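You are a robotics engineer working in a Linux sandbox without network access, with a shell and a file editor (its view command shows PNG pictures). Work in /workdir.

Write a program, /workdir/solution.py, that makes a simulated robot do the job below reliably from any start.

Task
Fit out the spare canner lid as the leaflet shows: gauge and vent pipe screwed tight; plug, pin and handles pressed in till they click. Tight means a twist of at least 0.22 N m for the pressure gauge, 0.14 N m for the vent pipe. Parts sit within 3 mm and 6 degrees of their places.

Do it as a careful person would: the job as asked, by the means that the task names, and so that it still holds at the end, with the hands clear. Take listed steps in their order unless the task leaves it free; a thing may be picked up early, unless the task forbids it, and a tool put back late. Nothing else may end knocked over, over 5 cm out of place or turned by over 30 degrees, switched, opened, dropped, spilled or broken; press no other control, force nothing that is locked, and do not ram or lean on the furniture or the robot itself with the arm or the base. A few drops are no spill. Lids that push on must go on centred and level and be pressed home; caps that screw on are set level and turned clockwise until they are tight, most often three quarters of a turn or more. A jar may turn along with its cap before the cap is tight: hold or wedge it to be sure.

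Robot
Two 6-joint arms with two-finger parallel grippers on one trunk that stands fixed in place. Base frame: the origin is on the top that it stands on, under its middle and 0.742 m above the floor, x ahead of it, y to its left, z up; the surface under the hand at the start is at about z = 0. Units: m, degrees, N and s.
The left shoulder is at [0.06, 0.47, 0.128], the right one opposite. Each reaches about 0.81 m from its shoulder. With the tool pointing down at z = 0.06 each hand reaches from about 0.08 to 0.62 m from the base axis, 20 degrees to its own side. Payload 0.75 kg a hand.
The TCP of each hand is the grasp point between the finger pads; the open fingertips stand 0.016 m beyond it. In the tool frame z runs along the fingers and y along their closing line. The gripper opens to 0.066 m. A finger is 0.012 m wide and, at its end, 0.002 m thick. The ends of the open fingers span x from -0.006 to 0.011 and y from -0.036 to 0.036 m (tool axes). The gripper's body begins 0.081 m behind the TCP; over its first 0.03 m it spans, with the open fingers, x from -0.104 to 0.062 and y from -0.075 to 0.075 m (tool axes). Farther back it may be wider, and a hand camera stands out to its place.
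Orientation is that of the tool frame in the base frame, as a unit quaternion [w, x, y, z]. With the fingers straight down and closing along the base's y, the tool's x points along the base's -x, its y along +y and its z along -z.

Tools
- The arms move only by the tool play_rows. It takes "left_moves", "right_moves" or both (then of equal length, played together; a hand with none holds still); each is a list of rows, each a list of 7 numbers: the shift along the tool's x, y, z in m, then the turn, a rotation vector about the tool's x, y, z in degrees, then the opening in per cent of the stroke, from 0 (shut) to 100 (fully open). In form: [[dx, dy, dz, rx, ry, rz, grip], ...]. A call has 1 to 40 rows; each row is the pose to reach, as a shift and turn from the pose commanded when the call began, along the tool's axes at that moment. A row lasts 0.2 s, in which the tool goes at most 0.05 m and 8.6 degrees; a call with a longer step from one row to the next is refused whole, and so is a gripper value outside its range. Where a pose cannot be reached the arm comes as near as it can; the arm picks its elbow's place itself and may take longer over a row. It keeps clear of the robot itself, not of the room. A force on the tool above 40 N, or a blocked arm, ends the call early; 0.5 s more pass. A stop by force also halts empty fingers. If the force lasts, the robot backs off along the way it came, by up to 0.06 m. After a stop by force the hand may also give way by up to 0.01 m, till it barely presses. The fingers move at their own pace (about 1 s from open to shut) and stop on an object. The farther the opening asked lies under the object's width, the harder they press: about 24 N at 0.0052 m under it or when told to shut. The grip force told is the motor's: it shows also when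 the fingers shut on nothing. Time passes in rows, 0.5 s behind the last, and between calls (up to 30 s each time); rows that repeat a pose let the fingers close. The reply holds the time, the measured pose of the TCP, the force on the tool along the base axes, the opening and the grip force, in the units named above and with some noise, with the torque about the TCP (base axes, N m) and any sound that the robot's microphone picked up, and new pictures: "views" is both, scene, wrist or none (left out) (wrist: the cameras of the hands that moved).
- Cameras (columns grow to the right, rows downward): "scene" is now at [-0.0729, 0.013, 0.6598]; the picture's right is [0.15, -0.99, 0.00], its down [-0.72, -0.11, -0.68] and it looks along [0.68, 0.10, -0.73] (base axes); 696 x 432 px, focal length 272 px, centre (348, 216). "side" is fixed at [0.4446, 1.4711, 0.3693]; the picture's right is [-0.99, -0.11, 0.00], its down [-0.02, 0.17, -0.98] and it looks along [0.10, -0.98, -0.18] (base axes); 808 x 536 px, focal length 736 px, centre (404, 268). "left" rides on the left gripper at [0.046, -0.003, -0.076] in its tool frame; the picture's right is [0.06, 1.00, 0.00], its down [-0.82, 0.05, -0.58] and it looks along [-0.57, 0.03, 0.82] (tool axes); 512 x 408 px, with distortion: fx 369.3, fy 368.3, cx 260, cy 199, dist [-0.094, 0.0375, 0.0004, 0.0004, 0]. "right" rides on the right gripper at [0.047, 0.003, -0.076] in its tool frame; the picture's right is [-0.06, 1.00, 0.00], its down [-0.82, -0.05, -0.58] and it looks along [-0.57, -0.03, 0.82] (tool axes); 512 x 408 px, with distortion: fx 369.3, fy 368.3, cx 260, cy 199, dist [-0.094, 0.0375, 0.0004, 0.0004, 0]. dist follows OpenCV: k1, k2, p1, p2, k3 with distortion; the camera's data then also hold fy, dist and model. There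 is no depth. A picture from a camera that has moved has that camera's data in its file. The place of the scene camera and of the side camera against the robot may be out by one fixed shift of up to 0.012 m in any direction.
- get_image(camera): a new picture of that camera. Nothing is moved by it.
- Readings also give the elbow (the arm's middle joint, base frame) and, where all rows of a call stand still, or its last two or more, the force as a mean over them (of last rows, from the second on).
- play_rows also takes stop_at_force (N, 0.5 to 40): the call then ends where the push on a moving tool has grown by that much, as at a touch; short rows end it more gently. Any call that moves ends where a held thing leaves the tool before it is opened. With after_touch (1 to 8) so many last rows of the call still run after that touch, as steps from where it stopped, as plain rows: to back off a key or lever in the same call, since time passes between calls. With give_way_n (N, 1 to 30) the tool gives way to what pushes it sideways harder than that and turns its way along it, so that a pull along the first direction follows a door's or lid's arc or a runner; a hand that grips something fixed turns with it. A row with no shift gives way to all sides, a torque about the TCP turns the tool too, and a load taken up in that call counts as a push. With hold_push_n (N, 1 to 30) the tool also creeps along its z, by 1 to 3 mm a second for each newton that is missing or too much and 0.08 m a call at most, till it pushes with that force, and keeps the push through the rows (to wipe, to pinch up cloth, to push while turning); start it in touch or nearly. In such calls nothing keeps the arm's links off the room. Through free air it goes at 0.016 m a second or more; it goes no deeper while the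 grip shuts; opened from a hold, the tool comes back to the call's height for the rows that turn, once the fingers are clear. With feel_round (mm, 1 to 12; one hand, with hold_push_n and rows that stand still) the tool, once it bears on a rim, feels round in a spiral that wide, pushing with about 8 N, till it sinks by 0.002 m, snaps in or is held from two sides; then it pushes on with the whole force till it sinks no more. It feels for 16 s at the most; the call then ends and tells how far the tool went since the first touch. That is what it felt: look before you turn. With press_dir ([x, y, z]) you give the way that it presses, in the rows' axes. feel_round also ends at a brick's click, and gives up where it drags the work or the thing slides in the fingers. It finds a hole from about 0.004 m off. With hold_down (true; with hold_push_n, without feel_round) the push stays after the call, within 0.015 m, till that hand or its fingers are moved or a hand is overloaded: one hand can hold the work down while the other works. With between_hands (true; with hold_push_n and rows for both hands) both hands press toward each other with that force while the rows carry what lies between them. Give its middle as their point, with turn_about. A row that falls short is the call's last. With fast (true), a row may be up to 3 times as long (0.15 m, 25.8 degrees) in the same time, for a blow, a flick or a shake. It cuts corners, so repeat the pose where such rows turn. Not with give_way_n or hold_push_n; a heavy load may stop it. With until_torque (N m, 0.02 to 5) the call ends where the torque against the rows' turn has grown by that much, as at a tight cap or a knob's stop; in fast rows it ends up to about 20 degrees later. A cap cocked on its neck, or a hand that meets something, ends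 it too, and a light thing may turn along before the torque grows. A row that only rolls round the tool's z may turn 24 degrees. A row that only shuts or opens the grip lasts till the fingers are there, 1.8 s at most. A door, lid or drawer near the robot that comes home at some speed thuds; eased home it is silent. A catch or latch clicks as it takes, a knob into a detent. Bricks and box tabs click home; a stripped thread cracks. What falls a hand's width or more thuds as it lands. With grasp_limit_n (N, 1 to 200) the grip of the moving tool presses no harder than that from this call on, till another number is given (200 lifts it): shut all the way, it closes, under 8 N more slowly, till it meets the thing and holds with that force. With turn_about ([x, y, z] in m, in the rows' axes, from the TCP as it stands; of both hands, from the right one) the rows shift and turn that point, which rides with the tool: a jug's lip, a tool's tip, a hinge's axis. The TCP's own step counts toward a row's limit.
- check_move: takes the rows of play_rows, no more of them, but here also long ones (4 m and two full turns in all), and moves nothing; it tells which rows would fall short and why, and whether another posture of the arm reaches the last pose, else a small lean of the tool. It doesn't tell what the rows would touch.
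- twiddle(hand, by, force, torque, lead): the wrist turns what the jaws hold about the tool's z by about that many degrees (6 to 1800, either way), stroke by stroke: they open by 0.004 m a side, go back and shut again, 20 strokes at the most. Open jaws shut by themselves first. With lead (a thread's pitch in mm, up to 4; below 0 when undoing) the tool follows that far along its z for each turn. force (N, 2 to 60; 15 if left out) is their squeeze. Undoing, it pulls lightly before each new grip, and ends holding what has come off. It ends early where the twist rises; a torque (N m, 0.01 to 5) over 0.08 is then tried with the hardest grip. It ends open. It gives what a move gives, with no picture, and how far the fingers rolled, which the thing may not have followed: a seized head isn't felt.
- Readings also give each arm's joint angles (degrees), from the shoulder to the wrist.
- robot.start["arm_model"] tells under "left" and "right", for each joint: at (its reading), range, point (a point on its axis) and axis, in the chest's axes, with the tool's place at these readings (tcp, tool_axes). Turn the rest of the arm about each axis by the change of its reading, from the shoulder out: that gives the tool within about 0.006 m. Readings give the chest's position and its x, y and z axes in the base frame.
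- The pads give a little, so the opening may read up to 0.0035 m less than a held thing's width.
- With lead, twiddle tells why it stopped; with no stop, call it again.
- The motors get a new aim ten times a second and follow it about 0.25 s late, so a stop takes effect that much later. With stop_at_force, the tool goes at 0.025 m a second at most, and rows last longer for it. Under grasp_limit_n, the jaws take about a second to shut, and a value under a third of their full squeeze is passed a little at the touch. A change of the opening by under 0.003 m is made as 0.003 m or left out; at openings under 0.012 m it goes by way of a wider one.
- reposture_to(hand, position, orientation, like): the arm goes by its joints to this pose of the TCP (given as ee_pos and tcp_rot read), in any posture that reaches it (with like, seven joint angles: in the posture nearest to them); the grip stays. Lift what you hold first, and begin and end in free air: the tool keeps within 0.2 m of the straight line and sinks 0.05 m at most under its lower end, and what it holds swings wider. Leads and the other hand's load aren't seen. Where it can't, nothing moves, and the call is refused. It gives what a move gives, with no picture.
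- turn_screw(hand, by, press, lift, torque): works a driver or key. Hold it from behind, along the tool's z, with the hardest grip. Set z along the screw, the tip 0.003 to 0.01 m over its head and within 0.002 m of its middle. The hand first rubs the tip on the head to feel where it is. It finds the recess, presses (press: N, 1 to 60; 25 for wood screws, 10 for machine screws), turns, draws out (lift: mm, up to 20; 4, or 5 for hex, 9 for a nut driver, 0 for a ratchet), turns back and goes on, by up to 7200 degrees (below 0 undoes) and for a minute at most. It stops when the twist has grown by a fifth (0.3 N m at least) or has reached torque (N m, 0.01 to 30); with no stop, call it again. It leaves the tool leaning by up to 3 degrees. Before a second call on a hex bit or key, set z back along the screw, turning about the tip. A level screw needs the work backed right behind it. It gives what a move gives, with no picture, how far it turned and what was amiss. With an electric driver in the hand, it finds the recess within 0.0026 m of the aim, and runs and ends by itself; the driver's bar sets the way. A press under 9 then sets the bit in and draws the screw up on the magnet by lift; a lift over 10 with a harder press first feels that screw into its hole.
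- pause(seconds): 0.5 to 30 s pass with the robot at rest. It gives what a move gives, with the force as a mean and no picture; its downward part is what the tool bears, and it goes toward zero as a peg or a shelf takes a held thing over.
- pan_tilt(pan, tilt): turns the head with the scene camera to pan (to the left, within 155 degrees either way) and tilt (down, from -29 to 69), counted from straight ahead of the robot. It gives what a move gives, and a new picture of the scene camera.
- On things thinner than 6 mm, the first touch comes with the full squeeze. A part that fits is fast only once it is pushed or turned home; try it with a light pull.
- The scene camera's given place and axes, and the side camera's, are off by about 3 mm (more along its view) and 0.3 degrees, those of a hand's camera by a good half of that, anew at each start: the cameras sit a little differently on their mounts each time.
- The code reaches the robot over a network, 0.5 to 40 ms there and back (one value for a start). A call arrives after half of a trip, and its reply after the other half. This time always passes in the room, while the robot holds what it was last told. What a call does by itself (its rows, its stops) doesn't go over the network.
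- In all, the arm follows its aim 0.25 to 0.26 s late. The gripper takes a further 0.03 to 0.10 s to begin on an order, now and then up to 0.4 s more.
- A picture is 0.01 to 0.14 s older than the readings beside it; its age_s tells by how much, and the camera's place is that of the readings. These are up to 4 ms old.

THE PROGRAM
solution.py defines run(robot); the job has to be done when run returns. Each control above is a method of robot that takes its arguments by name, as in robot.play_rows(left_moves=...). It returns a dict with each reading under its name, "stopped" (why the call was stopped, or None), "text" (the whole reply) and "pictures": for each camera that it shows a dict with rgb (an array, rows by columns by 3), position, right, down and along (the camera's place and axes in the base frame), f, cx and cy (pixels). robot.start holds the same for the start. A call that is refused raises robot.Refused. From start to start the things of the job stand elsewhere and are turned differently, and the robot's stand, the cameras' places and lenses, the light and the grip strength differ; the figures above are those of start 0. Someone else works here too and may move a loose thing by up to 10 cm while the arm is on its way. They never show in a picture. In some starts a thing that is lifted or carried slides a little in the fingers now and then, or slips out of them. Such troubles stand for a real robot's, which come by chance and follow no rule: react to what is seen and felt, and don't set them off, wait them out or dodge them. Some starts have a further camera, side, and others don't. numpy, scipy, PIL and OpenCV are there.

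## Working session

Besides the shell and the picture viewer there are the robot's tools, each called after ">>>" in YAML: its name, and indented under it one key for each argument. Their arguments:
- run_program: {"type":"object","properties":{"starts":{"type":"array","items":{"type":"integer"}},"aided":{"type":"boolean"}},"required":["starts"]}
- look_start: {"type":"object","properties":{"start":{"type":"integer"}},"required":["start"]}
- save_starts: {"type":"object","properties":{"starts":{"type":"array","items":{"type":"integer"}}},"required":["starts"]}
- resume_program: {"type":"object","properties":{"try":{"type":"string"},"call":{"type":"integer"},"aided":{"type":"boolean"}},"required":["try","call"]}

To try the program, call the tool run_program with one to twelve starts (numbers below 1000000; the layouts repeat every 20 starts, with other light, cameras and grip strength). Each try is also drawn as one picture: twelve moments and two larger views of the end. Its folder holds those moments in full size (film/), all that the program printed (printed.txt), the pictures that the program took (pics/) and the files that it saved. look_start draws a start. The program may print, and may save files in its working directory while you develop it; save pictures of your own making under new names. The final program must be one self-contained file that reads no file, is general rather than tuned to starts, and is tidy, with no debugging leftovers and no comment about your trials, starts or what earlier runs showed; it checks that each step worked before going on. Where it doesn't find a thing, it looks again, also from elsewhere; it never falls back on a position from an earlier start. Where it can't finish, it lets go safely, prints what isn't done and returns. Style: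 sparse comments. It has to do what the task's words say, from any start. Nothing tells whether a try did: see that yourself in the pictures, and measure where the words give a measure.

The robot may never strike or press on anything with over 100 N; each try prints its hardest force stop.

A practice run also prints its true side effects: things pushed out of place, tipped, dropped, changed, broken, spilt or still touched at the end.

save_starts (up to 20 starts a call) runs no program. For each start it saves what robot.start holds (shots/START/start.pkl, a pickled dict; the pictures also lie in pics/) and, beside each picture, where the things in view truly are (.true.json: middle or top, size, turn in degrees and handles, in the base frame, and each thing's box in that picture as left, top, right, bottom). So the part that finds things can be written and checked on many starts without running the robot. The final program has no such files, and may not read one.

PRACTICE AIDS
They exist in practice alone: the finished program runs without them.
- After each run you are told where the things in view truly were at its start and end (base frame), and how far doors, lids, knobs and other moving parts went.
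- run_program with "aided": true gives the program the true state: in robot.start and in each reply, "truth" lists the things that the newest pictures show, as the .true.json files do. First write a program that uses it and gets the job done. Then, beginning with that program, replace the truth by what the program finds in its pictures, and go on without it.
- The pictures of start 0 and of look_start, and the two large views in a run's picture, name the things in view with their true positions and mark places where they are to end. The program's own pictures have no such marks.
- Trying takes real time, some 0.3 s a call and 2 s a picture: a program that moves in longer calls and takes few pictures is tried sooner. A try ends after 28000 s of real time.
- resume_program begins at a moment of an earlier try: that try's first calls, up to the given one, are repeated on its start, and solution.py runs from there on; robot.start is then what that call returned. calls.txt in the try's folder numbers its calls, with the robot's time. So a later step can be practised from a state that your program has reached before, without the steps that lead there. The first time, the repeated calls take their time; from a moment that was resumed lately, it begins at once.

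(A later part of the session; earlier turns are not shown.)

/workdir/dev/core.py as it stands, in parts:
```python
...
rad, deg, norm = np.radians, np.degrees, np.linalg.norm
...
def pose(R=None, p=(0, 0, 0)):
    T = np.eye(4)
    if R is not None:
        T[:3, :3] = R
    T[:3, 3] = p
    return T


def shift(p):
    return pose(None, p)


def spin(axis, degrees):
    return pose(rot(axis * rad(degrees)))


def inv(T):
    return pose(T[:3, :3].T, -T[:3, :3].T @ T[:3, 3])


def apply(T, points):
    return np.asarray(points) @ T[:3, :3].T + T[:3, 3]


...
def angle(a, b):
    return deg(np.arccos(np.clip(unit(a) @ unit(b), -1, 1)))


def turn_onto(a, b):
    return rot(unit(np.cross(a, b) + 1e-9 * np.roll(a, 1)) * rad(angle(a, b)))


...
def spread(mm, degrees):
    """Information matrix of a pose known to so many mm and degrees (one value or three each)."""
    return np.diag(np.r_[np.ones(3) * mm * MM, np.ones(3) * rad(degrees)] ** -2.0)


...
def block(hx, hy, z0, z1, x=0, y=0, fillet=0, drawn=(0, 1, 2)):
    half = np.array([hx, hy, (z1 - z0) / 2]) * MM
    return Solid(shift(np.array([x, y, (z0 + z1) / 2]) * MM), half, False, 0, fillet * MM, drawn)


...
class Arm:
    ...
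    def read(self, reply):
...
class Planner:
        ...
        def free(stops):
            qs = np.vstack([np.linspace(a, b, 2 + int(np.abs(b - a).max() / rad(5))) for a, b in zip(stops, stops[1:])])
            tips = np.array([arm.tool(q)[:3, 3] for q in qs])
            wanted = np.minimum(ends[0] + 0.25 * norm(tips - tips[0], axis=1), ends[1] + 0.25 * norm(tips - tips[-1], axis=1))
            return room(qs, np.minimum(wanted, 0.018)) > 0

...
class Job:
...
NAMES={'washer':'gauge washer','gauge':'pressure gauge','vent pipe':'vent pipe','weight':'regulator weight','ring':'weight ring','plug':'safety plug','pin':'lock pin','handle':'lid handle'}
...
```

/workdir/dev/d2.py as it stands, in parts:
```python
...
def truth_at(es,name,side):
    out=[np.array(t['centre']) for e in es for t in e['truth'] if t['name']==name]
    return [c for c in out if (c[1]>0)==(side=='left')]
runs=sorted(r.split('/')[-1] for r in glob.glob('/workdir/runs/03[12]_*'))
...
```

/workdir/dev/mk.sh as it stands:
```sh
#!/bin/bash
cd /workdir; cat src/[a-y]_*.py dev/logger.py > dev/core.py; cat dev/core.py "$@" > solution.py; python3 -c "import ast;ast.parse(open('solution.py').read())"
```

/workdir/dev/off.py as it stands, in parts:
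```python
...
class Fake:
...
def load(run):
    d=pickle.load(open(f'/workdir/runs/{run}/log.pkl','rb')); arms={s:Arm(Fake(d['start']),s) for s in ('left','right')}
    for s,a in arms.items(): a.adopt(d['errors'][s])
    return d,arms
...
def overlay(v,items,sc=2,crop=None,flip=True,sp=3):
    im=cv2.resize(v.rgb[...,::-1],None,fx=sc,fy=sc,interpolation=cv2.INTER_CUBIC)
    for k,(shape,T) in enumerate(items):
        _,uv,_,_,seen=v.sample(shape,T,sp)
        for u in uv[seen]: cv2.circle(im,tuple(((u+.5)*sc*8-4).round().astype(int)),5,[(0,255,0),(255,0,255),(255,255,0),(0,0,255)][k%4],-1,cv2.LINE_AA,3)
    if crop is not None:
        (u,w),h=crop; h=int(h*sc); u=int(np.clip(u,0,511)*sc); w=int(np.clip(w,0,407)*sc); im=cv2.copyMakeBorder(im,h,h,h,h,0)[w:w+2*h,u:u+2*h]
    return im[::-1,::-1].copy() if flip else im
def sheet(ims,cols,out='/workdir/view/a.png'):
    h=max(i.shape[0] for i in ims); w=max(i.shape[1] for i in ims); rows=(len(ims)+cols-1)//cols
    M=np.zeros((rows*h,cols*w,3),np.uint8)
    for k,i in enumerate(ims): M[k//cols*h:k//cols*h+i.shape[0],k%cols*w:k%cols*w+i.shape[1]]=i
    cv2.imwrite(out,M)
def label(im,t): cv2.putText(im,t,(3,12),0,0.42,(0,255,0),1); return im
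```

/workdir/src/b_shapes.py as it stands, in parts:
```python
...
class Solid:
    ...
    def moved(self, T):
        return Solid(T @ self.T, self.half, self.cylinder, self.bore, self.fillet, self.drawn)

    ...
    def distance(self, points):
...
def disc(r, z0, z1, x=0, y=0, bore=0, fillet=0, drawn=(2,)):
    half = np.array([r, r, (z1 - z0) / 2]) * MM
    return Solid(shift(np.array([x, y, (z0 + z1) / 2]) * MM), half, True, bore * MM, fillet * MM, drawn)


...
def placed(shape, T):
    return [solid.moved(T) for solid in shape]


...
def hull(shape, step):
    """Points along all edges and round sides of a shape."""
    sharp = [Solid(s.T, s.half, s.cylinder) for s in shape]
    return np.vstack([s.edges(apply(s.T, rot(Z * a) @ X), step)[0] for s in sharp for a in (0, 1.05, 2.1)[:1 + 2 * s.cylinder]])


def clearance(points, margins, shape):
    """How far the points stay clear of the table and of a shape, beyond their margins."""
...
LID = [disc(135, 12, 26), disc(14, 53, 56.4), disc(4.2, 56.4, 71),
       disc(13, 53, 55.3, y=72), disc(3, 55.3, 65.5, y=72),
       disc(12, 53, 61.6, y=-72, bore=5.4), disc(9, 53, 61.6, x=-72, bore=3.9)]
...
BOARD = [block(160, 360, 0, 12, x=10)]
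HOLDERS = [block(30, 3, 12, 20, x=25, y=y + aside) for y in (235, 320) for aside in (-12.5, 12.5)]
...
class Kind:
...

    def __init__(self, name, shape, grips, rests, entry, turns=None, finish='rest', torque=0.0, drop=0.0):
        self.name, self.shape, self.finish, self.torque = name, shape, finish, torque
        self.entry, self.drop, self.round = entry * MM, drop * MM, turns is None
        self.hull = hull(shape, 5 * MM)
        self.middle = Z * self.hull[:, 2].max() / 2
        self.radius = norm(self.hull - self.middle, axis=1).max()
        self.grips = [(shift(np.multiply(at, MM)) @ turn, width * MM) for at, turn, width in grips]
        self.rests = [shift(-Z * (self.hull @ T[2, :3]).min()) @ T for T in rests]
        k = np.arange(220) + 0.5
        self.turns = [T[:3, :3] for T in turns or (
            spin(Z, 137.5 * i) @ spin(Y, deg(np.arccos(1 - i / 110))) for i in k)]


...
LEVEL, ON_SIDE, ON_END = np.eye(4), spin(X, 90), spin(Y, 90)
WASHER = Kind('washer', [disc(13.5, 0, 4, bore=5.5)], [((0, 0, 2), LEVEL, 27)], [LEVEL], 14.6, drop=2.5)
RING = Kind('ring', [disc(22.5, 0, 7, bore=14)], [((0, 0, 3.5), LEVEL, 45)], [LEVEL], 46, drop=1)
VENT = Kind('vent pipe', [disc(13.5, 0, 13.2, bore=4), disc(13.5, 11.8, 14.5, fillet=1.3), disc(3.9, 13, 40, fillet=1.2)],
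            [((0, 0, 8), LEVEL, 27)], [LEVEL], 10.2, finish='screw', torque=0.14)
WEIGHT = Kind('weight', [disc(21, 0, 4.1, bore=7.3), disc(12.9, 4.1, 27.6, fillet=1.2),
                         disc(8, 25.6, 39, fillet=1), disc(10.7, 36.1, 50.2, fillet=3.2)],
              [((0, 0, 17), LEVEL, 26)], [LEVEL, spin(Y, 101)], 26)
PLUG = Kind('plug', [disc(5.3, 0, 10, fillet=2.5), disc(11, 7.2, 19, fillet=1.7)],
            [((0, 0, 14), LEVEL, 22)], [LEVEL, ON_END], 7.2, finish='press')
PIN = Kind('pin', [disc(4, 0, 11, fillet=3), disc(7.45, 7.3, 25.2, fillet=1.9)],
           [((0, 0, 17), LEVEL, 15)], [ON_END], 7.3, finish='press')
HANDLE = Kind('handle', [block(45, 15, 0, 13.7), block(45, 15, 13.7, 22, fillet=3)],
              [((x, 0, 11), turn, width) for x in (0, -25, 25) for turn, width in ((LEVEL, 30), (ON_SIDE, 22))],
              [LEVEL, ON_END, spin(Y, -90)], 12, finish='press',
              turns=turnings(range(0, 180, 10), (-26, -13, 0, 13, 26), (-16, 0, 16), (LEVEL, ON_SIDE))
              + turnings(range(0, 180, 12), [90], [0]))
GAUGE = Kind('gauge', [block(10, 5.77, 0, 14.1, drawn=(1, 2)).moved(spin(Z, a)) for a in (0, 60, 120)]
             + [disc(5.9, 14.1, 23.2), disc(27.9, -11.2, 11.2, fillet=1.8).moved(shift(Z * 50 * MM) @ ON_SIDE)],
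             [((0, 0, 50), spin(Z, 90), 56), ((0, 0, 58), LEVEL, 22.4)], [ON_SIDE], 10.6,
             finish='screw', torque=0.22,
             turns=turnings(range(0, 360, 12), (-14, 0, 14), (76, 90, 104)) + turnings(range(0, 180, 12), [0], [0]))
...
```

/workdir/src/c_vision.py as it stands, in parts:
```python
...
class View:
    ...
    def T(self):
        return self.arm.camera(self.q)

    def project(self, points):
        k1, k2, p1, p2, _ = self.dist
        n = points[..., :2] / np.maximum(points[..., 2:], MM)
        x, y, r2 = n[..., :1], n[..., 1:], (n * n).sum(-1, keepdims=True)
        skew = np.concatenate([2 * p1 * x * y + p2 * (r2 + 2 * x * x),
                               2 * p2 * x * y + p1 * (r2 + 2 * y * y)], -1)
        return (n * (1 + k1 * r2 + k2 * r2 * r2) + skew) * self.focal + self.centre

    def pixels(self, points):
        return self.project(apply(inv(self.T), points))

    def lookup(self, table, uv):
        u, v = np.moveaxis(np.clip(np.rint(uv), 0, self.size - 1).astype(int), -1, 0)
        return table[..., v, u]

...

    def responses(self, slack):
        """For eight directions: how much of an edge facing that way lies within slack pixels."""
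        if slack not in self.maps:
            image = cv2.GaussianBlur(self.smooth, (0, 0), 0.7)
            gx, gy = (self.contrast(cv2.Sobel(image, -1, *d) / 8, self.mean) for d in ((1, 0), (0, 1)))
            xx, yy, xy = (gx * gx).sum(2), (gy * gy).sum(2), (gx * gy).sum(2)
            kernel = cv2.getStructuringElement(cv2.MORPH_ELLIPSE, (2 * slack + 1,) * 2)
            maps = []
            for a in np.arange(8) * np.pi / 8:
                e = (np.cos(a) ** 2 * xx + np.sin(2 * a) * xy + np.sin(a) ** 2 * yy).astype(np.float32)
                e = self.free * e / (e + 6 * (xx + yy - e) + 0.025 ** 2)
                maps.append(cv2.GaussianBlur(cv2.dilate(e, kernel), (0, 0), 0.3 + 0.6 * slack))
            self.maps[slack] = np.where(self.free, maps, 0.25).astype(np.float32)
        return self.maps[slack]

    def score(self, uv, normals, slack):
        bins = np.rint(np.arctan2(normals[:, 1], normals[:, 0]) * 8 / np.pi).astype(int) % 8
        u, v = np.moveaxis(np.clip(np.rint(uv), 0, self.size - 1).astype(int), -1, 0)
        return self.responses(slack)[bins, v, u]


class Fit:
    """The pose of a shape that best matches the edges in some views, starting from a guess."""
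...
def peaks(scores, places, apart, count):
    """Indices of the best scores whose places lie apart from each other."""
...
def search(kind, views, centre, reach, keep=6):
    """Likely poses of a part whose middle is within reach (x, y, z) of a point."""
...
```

```bash
cd /workdir && python3 - <<'E'
import re
p='src/c_vision.py'; s=open(p).read()
s=s.replace('''    def responses(self, slack):
        """For eight directions: how much of an edge facing that way lies within slack pixels."""
        if slack not in self.maps:''','''    def responses(self, slack, faint=0.025):
        """For eight directions: how much of an edge facing that way lies within slack pixels."""
        if slack not in self.maps:''').replace("0.025 ** 2)\n                maps.append","faint ** 2)\n                maps.append")
s=s.replace('''    def score(self, uv, normals, slack):''','''    def shows(self, points):
        local = apply(inv(self.T), points)
        return self.lookup(self.free, self.project(local)) & (norm(local[..., :2], axis=-1) < local[..., 2])

    def silhouette(self, solids):
        mask = np.zeros(self.free.shape, np.uint8)
        for solid in solids:
            local = apply(inv(self.T), hull([solid], 0.02))
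            local = local[norm(local[:, :2], axis=1) < 1.3 * local[:, 2]]
            if len(local) > 2:
                cv2.fillConvexPoly(mask, cv2.convexHull(np.rint(self.project(local)).astype(np.int32)), 1)
        return cv2.dilate(mask, np.ones((7, 7), np.uint8)) > 0

    def painted(self, kind):
        """Where the picture has the colour of this kind of part."""
        r, g, b = self.smooth.transpose(2, 0, 1)
        total = r + g + b + 30
        return self.free & kind.paint((r - g) / total, (g - b) / total, total / np.median(total[self.free]))

    def score(self, uv, normals, slack):''')
s+='''

def blobs(kind, views, known, spots, count):
    """The spots where something of this size and colour shows that the known solids don't explain."""
    total, weight = np.zeros((2, len(spots)))
    for view in views:
        def blurred(image):
            small = cv2.resize(image.astype(np.float32), None, fx=0.25, fy=0.25, interpolation=cv2.INTER_AREA)
            return cv2.resize(cv2.GaussianBlur(small, (0, 0), 190 * kind.radius), tuple(view.size))

        unknown, uv = ~view.silhouette(known), view.pixels(spots)
        edges = np.array([blurred(e ** 2 * unknown * view.free) for e in view.responses(0, 0.06)])
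        corners = np.sqrt(edges[:4] * edges[4:]).mean(0) * blurred(view.painted(kind) & unknown)
        trust = view.shows(spots) * view.lookup(blurred(view.free), uv) ** 2
        total += trust * view.lookup(corners, uv)
        weight += trust
    return [spots[k] for k in peaks(total / (weight + 0.3), spots, max(0.025, kind.radius), count) if total[k] > 0]


def merit(kind, fit, views, known):
    """How well a fitted part agrees with the edges and colours, and with what it has to rest on."""
    inside = apply(fit.T, kind.middle + 0.6 * (kind.hull - kind.middle))
    share = np.concatenate([view.lookup(view.painted(kind), view.pixels(inside))[view.shows(inside)] for view in views])
    off = abs(clearance(apply(fit.T, kind.hull), 0, known))
    return fit.quality * min(1, 0.4 + 2 * share.sum() / (len(share) + 1)) / (1 + (off / 0.012) ** 4)


def recognise(kind, views, centre, reach, known):
    """The best fit of a part near a point; its quality counts colour and support too."""
    guesses = search(kind, views, centre, reach)
    if kind is HANDLE:
        guesses += [T @ shift(2 * kind.middle) @ spin(X, 180) for T in guesses[:3]]
    reaches = (10, 8, 6, 4, 3, 2, 2) if kind.radius > 0.03 else (6, 4, 3, 2, 2)
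    fits = [Fit(kind.shape, T, views, spread(8, 15), reaches, known, slop=1) for T in guesses]
    for fit in fits:
        fit.quality = merit(kind, fit, views, known)
    return max(fits, key=lambda fit: fit.quality)
'''
open(p,'w').write(s)
p='src/b_shapes.py'; s=open(p).read()
s=s.replace("finish='rest', torque=0.0, drop=0.0):\n        self.name, self.shape, self.finish, self.torque = name, shape, finish, torque",
"finish='rest', torque=0.0, drop=0.0,\n                 paint=lambda red, yellow, light: True):\n        self.name, self.shape, self.finish, self.torque, self.paint = name, shape, finish, torque, paint")
s=s.replace("[LEVEL], 14.6, drop=2.5)","[LEVEL], 14.6, drop=2.5,\n              paint=lambda red, yellow, light: (red > 0.2) & (yellow > 0.08))")
s=s.replace("7.2, finish='press')","7.2, finish='press',\n            paint=lambda red, yellow, light: yellow < -0.05)")
s=s.replace("7.3, finish='press')","7.3, finish='press',\n           paint=lambda red, yellow, light: (red > 0.28) & (yellow < 0.1))")
s=s.replace("12, finish='press',\n","12, finish='press', paint=lambda red, yellow, light: (light < 0.8) & (yellow < 0.12),\n")
open(p,'w').write(s)
E
dev/mk.sh; cd dev; cat > d4.py <<'E'
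from off import *
from d2 import truth_at,runs
for run in runs[int(sys.argv[1])::2]:
    d,arms=load(run); lid=np.array([t['centre'] for t in d['start']['truth'] if t['name']=='spare canner lid'][0])*[1,1,0]
    job=Job(Fake(d['start'])); job.arms=arms; line=run[4:];t0=time.time()
    for side,kinds in (('left',(WEIGHT,HANDLE,VENT)),('right',(PLUG,PIN,HANDLE,GAUGE))):
        es=[e for e in d['log'] if e['tag']=='survey' and e['side']==side]; vs=[view(e,arms) for e in es]; a=arms[side]
        known=LID+HOLDERS+[disc(108,-128,-112).moved(a.base),disc(50,-110,10).moved(a.base),disc(55,0,200).moved(a.base@inv(a.shoulder))]
        known+=placed(RING.shape,shift((.025,.235,.02)))+placed(RING.shape,shift((.025,.32,.02)))+placed(WASHER.shape,shift((.1,-.31,.02)))
        spots=np.array([(x,y*a.sign,.02) for x in np.arange(-.24,.27,.004) for y in np.arange(.0,.49,.004)])
        spots=spots[np.min([s.distance(spots) for s in job.leaflet],0)>0]
        for k in kinds:
            ts=np.array(truth_at(es,NAMES[k.name],side))-lid; out=[]
            for c in blobs(k,vs,known,spots,1 if k in(PLUG,PIN) else 4):
                use=sorted([v for v in vs if v.shows(c)],key=lambda v:-v.shows(c+k.hull[::5]-k.middle).mean()+norm(v.T[:3,3]-c))[:3]
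                f=recognise(k,use,c,[.012+.4*k.radius]*2+[.018],known+BOARD); out.append((f.quality,norm(ts-apply(f.T,k.middle),axis=1).min(),f,len(use)))
            r=int(np.argmax([o[0] for o in out])); q,e,f,n=out[r]; false=max([o[0] for o in out if o[1]>.02]+[0])
            known+=placed(k.shape,f.T)
            line+=' |%s #%d/%d %3.0fmm %.2f/%.2f'%(k.name[:2],r,n,e*1e3,q,false)
    print(line,'%.0f'%(time.time()-t0),flush=True)
E
export OMP_NUM_THREADS=1 OPENBLAS_NUM_THREADS=1; (python3 d4.py 0 > /tmp/o0 2>&1 &  python3 d4.py 1 > /tmp/o1 2>&1; wait); sort /tmp/o0 /tmp/o1
```

```text
start21 |we #0/2   2mm 0.76/0.44 |ha #1/1  14mm 0.78/0.58 |ve #0/3   1mm 0.68/0.36 |pl #0/3   0mm 0.92/0.00 |pi #0/1   5mm 0.77/0.00 |ha #0/2   1mm 0.80/0.52 |ga #0/2   1mm 0.78/0.46 48
start22 |we #0/3   1mm 0.74/0.46 |ha #0/2   2mm 0.84/0.20 |ve #0/2   3mm 0.63/0.00 |pl #0/2   4mm 0.89/0.00 |pi #0/3   1mm 0.79/0.00 |ha #1/3   1mm 0.77/0.26 |ga #0/3   2mm 0.76/0.48 57
start23 |we #2/2   6mm 0.60/0.40 |ha #0/2   2mm 0.83/0.59 |ve #3/1 118mm 0.69/0.69 |pl #0/3   4mm 0.85/0.00 |pi #0/2   4mm 0.62/0.00 |ha #0/3   1mm 0.76/0.49 |ga #0/3   3mm 0.80/0.38 54
start25 |we #0/3   0mm 0.70/0.50 |ha #0/1  10mm 0.89/0.34 |ve #0/3   2mm 0.67/0.37 |pl #0/2   1mm 0.92/0.00 |pi #0/2   1mm 0.87/0.00 |ha #0/2   2mm 0.84/0.50 |ga #3/3   0mm 0.77/0.42 54
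start26 |we #0/3   3mm 0.79/0.47 |ha #0/2   1mm 0.83/0.16 |ve #0/3   1mm 0.70/0.50 |pl #0/3   2mm 0.84/0.00 |pi #0/3   2mm 0.76/0.00 |ha #0/3   2mm 0.68/0.49 |ga #0/2   3mm 0.72/0.35 57
start27 |we #0/3   2mm 0.79/0.37 |ha #0/2   1mm 0.79/0.47 |ve #0/3   0mm 0.74/0.37 |pl #0/3   1mm 0.90/0.00 |pi #0/3   1mm 0.82/0.00 |ha #0/2   0mm 0.84/0.39 |ga #0/2   0mm 0.81/0.35 56
start28 |we #3/3   2mm 0.71/0.38 |ha #1/1  38mm 0.69/0.69 |ve #0/3   1mm 0.60/0.46 |pl #0/1  12mm 0.80/0.00 |pi #0/3   2mm 0.89/0.00 |ha #0/2   2mm 0.83/0.42 |ga #3/1   3mm 0.78/0.00 54
start29 |we #0/2   1mm 0.74/0.42 |ha #2/3  11mm 0.77/0.62 |ve #0/3   2mm 0.56/0.45 |pl #0/3   1mm 0.86/0.00 |pi #0/2   2mm 0.84/0.00 |ha #0/2   2mm 0.82/0.33 |ga #2/3   1mm 0.78/0.44 53
start30 |we #0/2   2mm 0.78/0.35 |ha #0/3   8mm 0.63/0.32 |ve #0/3   4mm 0.63/0.47 |pl #0/3   2mm 0.91/0.00 |pi #0/3   1mm 0.88/0.00 |ha #1/2   2mm 0.76/0.31 |ga #0/3   1mm 0.77/0.63 56
start31 |we #0/2   2mm 0.79/0.45 |ha #0/3   1mm 0.89/0.61 |ve #0/3   2mm 0.76/0.59 |pl #0/2   2mm 0.84/0.00 |pi #0/2   3mm 0.66/0.00 |ha #0/2   1mm 0.90/0.49 |ga #0/2   2mm 0.81/0.37 54
start32 |we #0/3   1mm 0.75/0.39 |ha #1/2   2mm 0.84/0.51 |ve #0/2   2mm 0.56/0.43 |pl #0/2   1mm 0.77/0.00 |pi #0/3   2mm 0.68/0.00 |ha #0/3   1mm 0.89/0.59 |ga #0/2   2mm 0.81/0.44 54
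start33 |we #0/3   3mm 0.55/0.34 |ha #0/3   4mm 0.73/0.49 |ve #0/1   4mm 0.64/0.43 |pl #0/2   1mm 0.82/0.00 |pi #0/3   1mm 0.81/0.00 |ha #0/3   1mm 0.84/0.40 |ga #0/2   1mm 0.76/0.41 48
start34 |we #0/2   3mm 0.63/0.41 |ha #0/2   3mm 0.82/0.36 |ve #0/1 126mm 0.46/0.46 |pl #0/3   1mm 0.91/0.00 |pi #0/3   1mm 0.76/0.00 |ha #1/2   8mm 0.87/0.82 |ga #0/2   2mm 0.74/0.47 43
start35 |we #0/2   1mm 0.68/0.40 |ha #0/2   2mm 0.89/0.30 |ve #1/1   9mm 0.52/0.30 |pl #0/3   1mm 0.88/0.00 |pi #0/2   1mm 0.75/0.00 |ha #2/2   3mm 0.71/0.25 |ga #0/2   2mm 0.73/0.41 45
start36 |we #3/3   2mm 0.57/0.39 |ha #0/3   2mm 0.76/0.65 |ve #0/2   1mm 0.64/0.58 |pl #0/2   5mm 0.79/0.00 |pi #0/1   8mm 0.52/0.00 |ha #1/3   3mm 0.77/0.32 |ga #0/2   1mm 0.69/0.38 49
start37 |we #0/3   2mm 0.73/0.43 |ha #0/3   2mm 0.75/0.37 |ve #0/3   1mm 0.67/0.43 |pl #0/2   2mm 0.87/0.00 |pi #0/3   1mm 0.73/0.00 |ha #0/3   2mm 0.75/0.44 |ga #2/3   1mm 0.74/0.44 49
start38 |we #0/2   1mm 0.75/0.43 |ha #0/2   4mm 0.75/0.65 |ve #0/3   1mm 0.65/0.53 |pl #0/3   3mm 0.74/0.00 |pi #0/3   2mm 0.79/0.00 |ha #2/2  13mm 0.82/0.30 |ga #0/2   3mm 0.75/0.37 47
start39 |we #0/3   0mm 0.70/0.37 |ha #1/3   4mm 0.84/0.74 |ve #1/2   4mm 0.61/0.49 |pl #0/3   1mm 0.93/0.00 |pi #0/3   2mm 0.89/0.00 |ha #0/3   1mm 0.83/0.39 |ga #2/1   2mm 0.74/0.35 52
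start40 |we #0/3   1mm 0.74/0.52 |ha #0/2   2mm 0.81/0.38 |ve #3/2   2mm 0.71/0.46 |pl #0/3   1mm 0.87/0.00 |pi #0/2   4mm 0.79/0.00 |ha #0/1   2mm 0.78/0.63 |ga #1/2   1mm 0.77/0.46 55
start44 |we #0/3   2mm 0.53/0.40 |ha #0/1   9mm 0.84/0.62 |ve #1/1 426mm 0.50/0.50 |pl #0/3   1mm 0.74/0.00 |pi #0/2   5mm 0.67/0.00 |ha #2/1  14mm 0.74/0.59 |ga #2/3   2mm 0.71/0.47 41
```

```bash
cd /workdir/dev; cat > d5.py <<'E'
from off import *
from d2 import truth_at,runs
K={k.name:k for k in (WASHER,RING,VENT,WEIGHT,PLUG,PIN,HANDLE,GAUGE)}; OUT={}
for run in runs[int(sys.argv[1])::2]:
    d,arms=load(run); lid=np.array([t['centre'] for t in d['start']['truth'] if t['name']=='spare canner lid'][0])*[1,1,0]
    line=run[4:];t0=time.time()
    for k,es in itertools.groupby([e for e in d['log'] if e['tag']=='close'],key=lambda e:e['part']):
        es=list(es); kind=K[es[0]['kind']]; vs=[view(e,arms) for e in es]; c=es[0]['point']
        f=recognise(kind,vs,c,[.014]*3,LID+HOLDERS+BOARD); m=apply(f.T,kind.middle)
        ts=[t for e in es for t in e['truth'] if t['name']==NAMES[kind.name]]
        t=min(ts,key=lambda t:norm(t['centre']-lid-m)) if ts else dict(centre=lid,tilt=0)
        line+=' |%s/%d %.2f %2.0fmm %3.0f°'%(kind.name[:2],len(vs),f.quality,min(99,norm(t['centre']-lid-m)*1e3),angle(f.T[:3,2],Z)-t['tilt'])
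        OUT[run,k]=f.T,f.quality
    print(line,'%.0f'%(time.time()-t0),flush=True)
pickle.dump(OUT,open('/tmp/close%s.pkl'%sys.argv[1],'wb'))
E
export OMP_NUM_THREADS=1 OPENBLAS_NUM_THREADS=1; (python3 d5.py 0 > /tmp/o0 2>&1 &  python3 d5.py 1 > /tmp/o1 2>&1; wait); sort /tmp/o0 /tmp/o1
```

```text
start21 |ve/3 0.70  1mm   1° |we/2 0.69  2mm   0° |ha/3 0.82  1mm   2° |ga/3 0.82  2mm  -0° |pl/3 0.95  1mm   1° |pi/3 0.88  2mm  -0° |ha/1 0.80  8mm 177° 11
start22 |ve/3 0.60  1mm   1° |we/3 0.74  1mm   0° |ha/3 0.66  3mm 170° |ga/3 0.79  0mm  -0° |pl/3 0.93  1mm   1° |pi/3 0.82  1mm   1° |ha/3 0.78  1mm   1° 13
start23 |ve/3 0.66  1mm   1° |we/3 0.69  0mm   0° |ha/3 0.69  4mm   2° |ga/3 0.79  2mm   1° |pl/3 0.93  1mm   1° |pi/1 0.77  1mm  -6° |ha/3 0.80  2mm   1° 12
start25 |ve/3 0.48  1mm   1° |we/3 0.77  1mm   0° |ha/3 0.75  2mm   4° |ga/3 0.85  1mm   1° |pl/3 0.95  1mm   1° |pi/3 0.89  1mm   1° |ha/3 0.81  2mm   1° 14
start26 |ve/3 0.58  2mm   0° |we/3 0.76  2mm   0° |ha/3 0.72  1mm   6° |ga/3 0.76  1mm  -0° |pl/3 0.87  1mm   2° |pi/3 0.52  1mm  -1° |ha/3 0.70  2mm  -0° 14
start27 |ve/3 0.51  1mm  -0° |we/3 0.75  2mm   0° |ha/3 0.65  3mm   0° |ga/3 0.77  0mm   0° |pl/3 0.93  1mm   0° |pi/3 0.90  0mm   0° |ha/3 0.76  2mm   0° 14
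start28 |ve/3 0.60  2mm   1° |we/3 0.73  1mm   0° |ha/3 0.56  3mm   4° |ga/3 0.83  1mm   0° |pl/3 0.95  1mm   1° |pi/3 0.90  2mm   1° |ha/3 0.80  2mm   0° 14
start29 |ve/3 0.57  1mm  -2° |we/2 0.75  1mm  -0° |ha/3 0.66  2mm   1° |ga/3 0.78  2mm   0° |pl/3 0.95  0mm   1° |pi/3 0.90  2mm  -0° |ha/3 0.81  2mm   0° 13
start30 |ve/3 0.66  1mm   1° |we/3 0.70  2mm   0° |ha/3 0.71  1mm   0° |ga/3 0.84  1mm   1° |pl/3 0.95  1mm   1° |pi/3 0.89  1mm   1° |ha/3 0.80  0mm   1° 15
start31 |ve/3 0.72  0mm  -0° |we/3 0.71  2mm   0° |ha/3 0.81  1mm   0° |ga/3 0.84  1mm   0° |pl/3 0.94  1mm   1° |pi/3 0.87  2mm   0° |ha/3 0.85  1mm   0° 15
start32 |ve/3 0.66  1mm   0° |we/3 0.67  2mm   0° |ha/3 0.81  1mm  -2° |ga/3 0.81  1mm   0° |pl/3 0.93  0mm   0° |pi/3 0.86  2mm   0° |ha/3 0.88  1mm   1° 15
start33 |ve/3 0.52  1mm  -0° |we/3 0.69  1mm   0° |ha/3 0.70  2mm   0° |ga/3 0.76  1mm  -0° |pl/3 0.90  1mm  -0° |pi/3 0.84  1mm   0° |ha/3 0.80  2mm   1° 15
start34 |ve/3 0.72  2mm   1° |we/2 0.79  1mm   0° |ha/3 0.86  3mm   0° |ga/3 0.76  1mm   0° |pl/3 0.95  1mm   1° |pi/3 0.83  1mm  -0° |ha/3 0.81  2mm   1° 14
start35 |ve/3 0.70  1mm   0° |we/3 0.71  1mm   0° |ha/3 0.73  1mm   1° |ga/3 0.71  0mm   1° |pl/3 0.31  5mm  34° |pi/3 0.81  1mm   1° |ha/3 0.69  1mm  -0° 14
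start36 |ve/3 0.70  1mm  -0° |we/3 0.73  1mm   0° |ha/3 0.75  1mm  -0° |ga/3 0.73  1mm  -0° |pl/3 0.89  1mm   1° |pi/3 0.85  0mm   0° |ha/3 0.82  2mm   1° 14
start37 |ve/3 0.54  1mm   3° |we/3 0.74  3mm   0° |ha/3 0.79  1mm   1° |ga/3 0.77  1mm   0° |pl/3 0.94  2mm   1° |pi/3 0.85  1mm  -0° |ha/3 0.64  1mm   2° 15
start38 |ve/3 0.65  1mm   1° |we/3 0.69  1mm   0° |ha/3 0.62  3mm  -2° |ga/3 0.78  1mm   0° |pl/3 0.85  1mm  -1° |pi/3 0.88  1mm   1° |ha/3 0.79  1mm   0° 14
start39 |ve/3 0.55  2mm   0° |we/3 0.71  1mm   0° |ha/3 0.73  3mm   2° |ga/3 0.78  1mm   0° |pl/3 0.95  0mm   0° |pi/3 0.88  1mm  -0° |ha/3 0.83  2mm   1° 14
start40 |ve/3 0.66  1mm  -0° |we/3 0.79  1mm   0° |ha/3 0.79  2mm   1° |ga/3 0.77  1mm   0° |pl/3 0.94  1mm   0° |pi/3 0.59  2mm  -0° |ha/3 0.78  1mm   0° 14
start44 |ve/3 0.65  1mm   2° |we/3 0.70  2mm   0° |ha/3 0.80  2mm   0° |ga/3 0.66  1mm   0° |pl/3 0.82  0mm   1° |pi/3 0.79  1mm  -1° |ha/3 0.66  2mm   5° 14
```

```bash
cd /workdir/dev; cat > d6.py <<'E'
from off import *
OUT={**pickle.load(open('/tmp/close0.pkl','rb')),**pickle.load(open('/tmp/close1.pkl','rb'))}; ims=[]
for run,k in (('031_start28',8),('031_start22',8),('031_start26',8),('032_start44',9)):
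    d,arms=load(run); T,q=OUT[run,k]
    for e in [e for e in d['log'] if e['tag']=='close' and e['part']==k]:
        v=view(e,arms); v.rgb=(255*(v.rgb/255.)**.55).astype(np.uint8)
        ims.append(label(overlay(v,[(HANDLE.shape,T)],2,(v.pixels(apply(T,HANDLE.middle)),110),sp=6),run[4:]))
sheet(ims,3)
E
python3 d6.py
```

```text
(no output)
```

View /workdir/view/a.png

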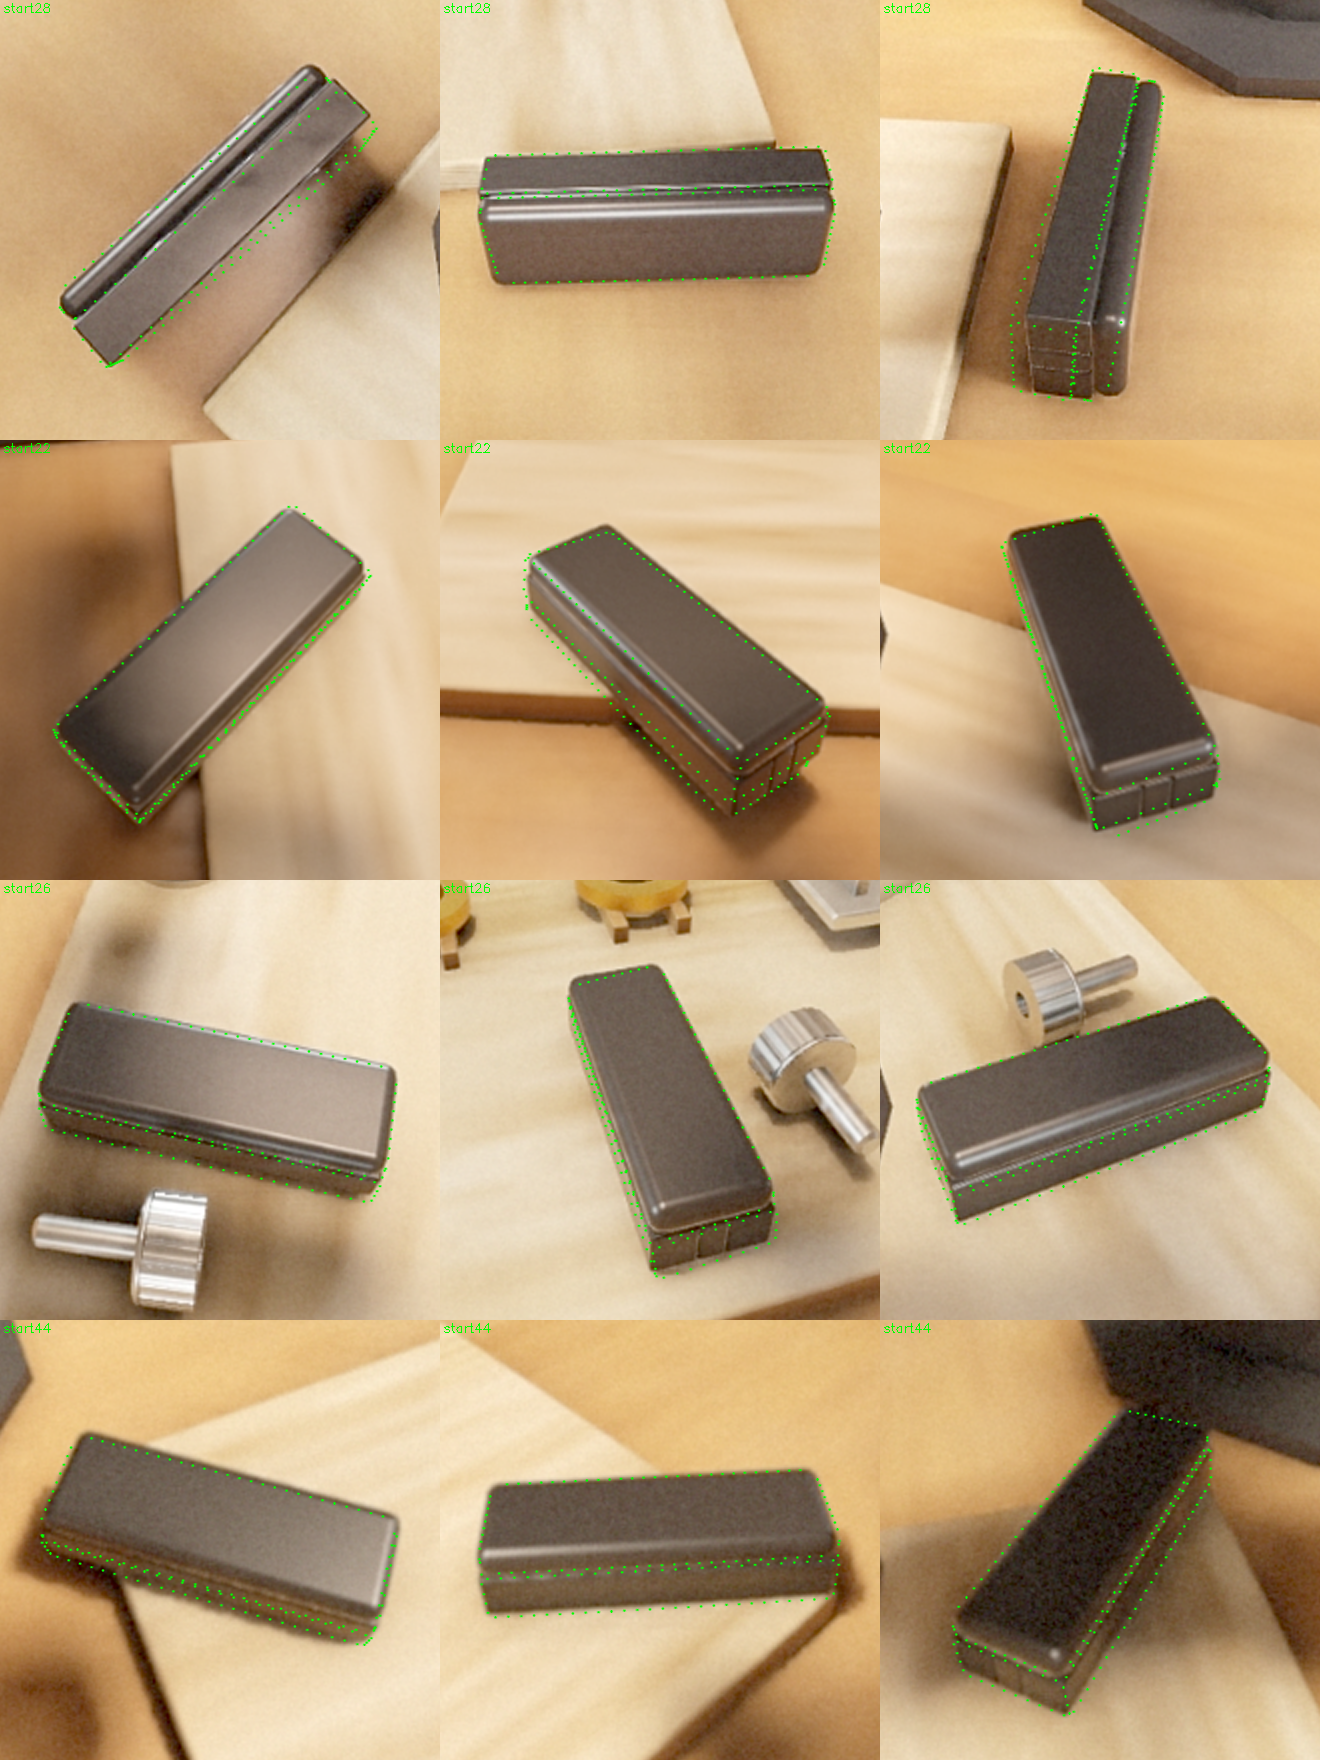

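```bash
cd /workdir/dev; cat > d7.py <<'E'
from off import *
from d2 import runs
OUT={**pickle.load(open('/tmp/close0.pkl','rb')),**pickle.load(open('/tmp/close1.pkl','rb'))}
items=[]
for run in runs[::2]:
    d,arms=load(run)
    for k in (8,9):
        T,q=OUT[run,k]; vs=[view(e,arms) for e in d['log'] if e['tag']=='close' and e['part']==k]
        if T[2,2]>0.5 and len(vs)==3: items.append([T,vs])
    del d
def shape(p): return [block(p[0],p[1],0,p[2]),block(p[3],p[4],p[5],p[6],fillet=p[7])]
def ev(p,update=False):
    tot=0
    for it in items:
        f=Fit(shape(p),it[0],it[1],spread(8,15),(4,3,2,2) if update else (3,2),slop=1,spacing=5); tot+=f.quality
        if update: it[0]=f.T
    return tot/len(items)
p=np.array([45,13.5,13.7,45,15,13.7,22,3.]); ev(p,True); best=ev(p,True); print(best)
for step in (1,.5,.3):
    for i in (1,7,4,5,2,6,0,3):
        for s in (step,-step):
            moved=False
            while True:
                q=p.copy(); q[i]+=s
                if q[7]>(q[6]-q[5])/2: break
                e=ev(q)
                if e>best: p=q; best=max(e,0); ev(p,True); moved=True
                else: break
            if moved: break
    best=ev(p,True); print(step,p,best,flush=True)
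print([round(angle(it[0][:3,2],Z),1) for it in items])
E
timeout 570 python3 d7.py
```

```text
0.7241302411499091
1 [45.  14.5 13.7 45.  15.  11.7 22.   3. ] 0.7736563431246841
0.5 [45.  14.5 13.7 45.  15.  11.7 22.   3. ] 0.7751583257298802
0.3 [45.  14.5 13.7 45.  15.  11.7 22.   3. ] 0.7772557700318821
[np.float64(1.4), np.float64(2.7), np.float64(1.3), np.float64(0.6), np.float64(10.3), np.float64(12.4), np.float64(13.9), np.float64(1.7), np.float64(11.5), np.float64(2.4), np.float64(4.5), np.float64(2.2), np.float64(17.7), np.float64(0.7), np.float64(15.7), np.float64(2.4), np.float64(2.7), np.float64(2.2)]
```

```bash
cd /workdir/dev; cat > d6.py <<'E'
from off import *
OUT={**pickle.load(open('/tmp/close0.pkl','rb')),**pickle.load(open('/tmp/close1.pkl','rb'))}; ims=[]
S=[block(45,14.5,0,13.7),block(45,15,11.7,22,fillet=3)]
for run,k in (('031_start26',8),('032_start31',8),('031_start25',8)):
    d,arms=load(run); T,q=OUT[run,k]; vs=[view(e,arms) for e in d['log'] if e['tag']=='close' and e['part']==k]
    t=[t for t in d['start']['truth'] if t['name']=='lid handle'][0]; print(t)
    T=pose(turn_onto(T[:3,2],Z)@T[:3,:3],T[:3,3]); T[2,3]=.012
    f=Fit(S,T,vs,spread((8,8,.2),(.1,.1,15)),slop=1); T=f.T; print(f.quality,T[:3,3])
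    for v in vs:
        v.rgb=(255*(v.rgb/255.)**.55).astype(np.uint8)
        ims.append(label(overlay(v,[(S,T)],3,(v.pixels(apply(T,HANDLE.middle)),100),sp=8),run[4:]))
sheet(ims,3)
E
python3 d6.py
```

```text
{'name': 'lid handle', 'centre': [0.255, 0.255, 0.023], 'size': [0.03, 0.09, 0.022], 'yaw': -90.0, 'tilt': 0, 'foot_top_z': [0.012, 0.034]}
0.6199884608751013 [-0.0898  0.2588  0.0119]
{'name': 'lid handle', 'centre': [0.255, 0.255, 0.023], 'size': [0.03, 0.09, 0.022], 'yaw': -90.0, 'tilt': 0, 'foot_top_z': [0.012, 0.034]}
0.7875113917678491 [-0.0896  0.2608  0.012 ]
{'name': 'lid handle', 'centre': [0.21, 0.28, 0.023], 'size': [0.03, 0.09, 0.022], 'yaw': -134.0, 'tilt': 0, 'foot_top_z': [0.012, 0.034]}
0.6962546818426191 [-0.0841  0.2358  0.0114]
```

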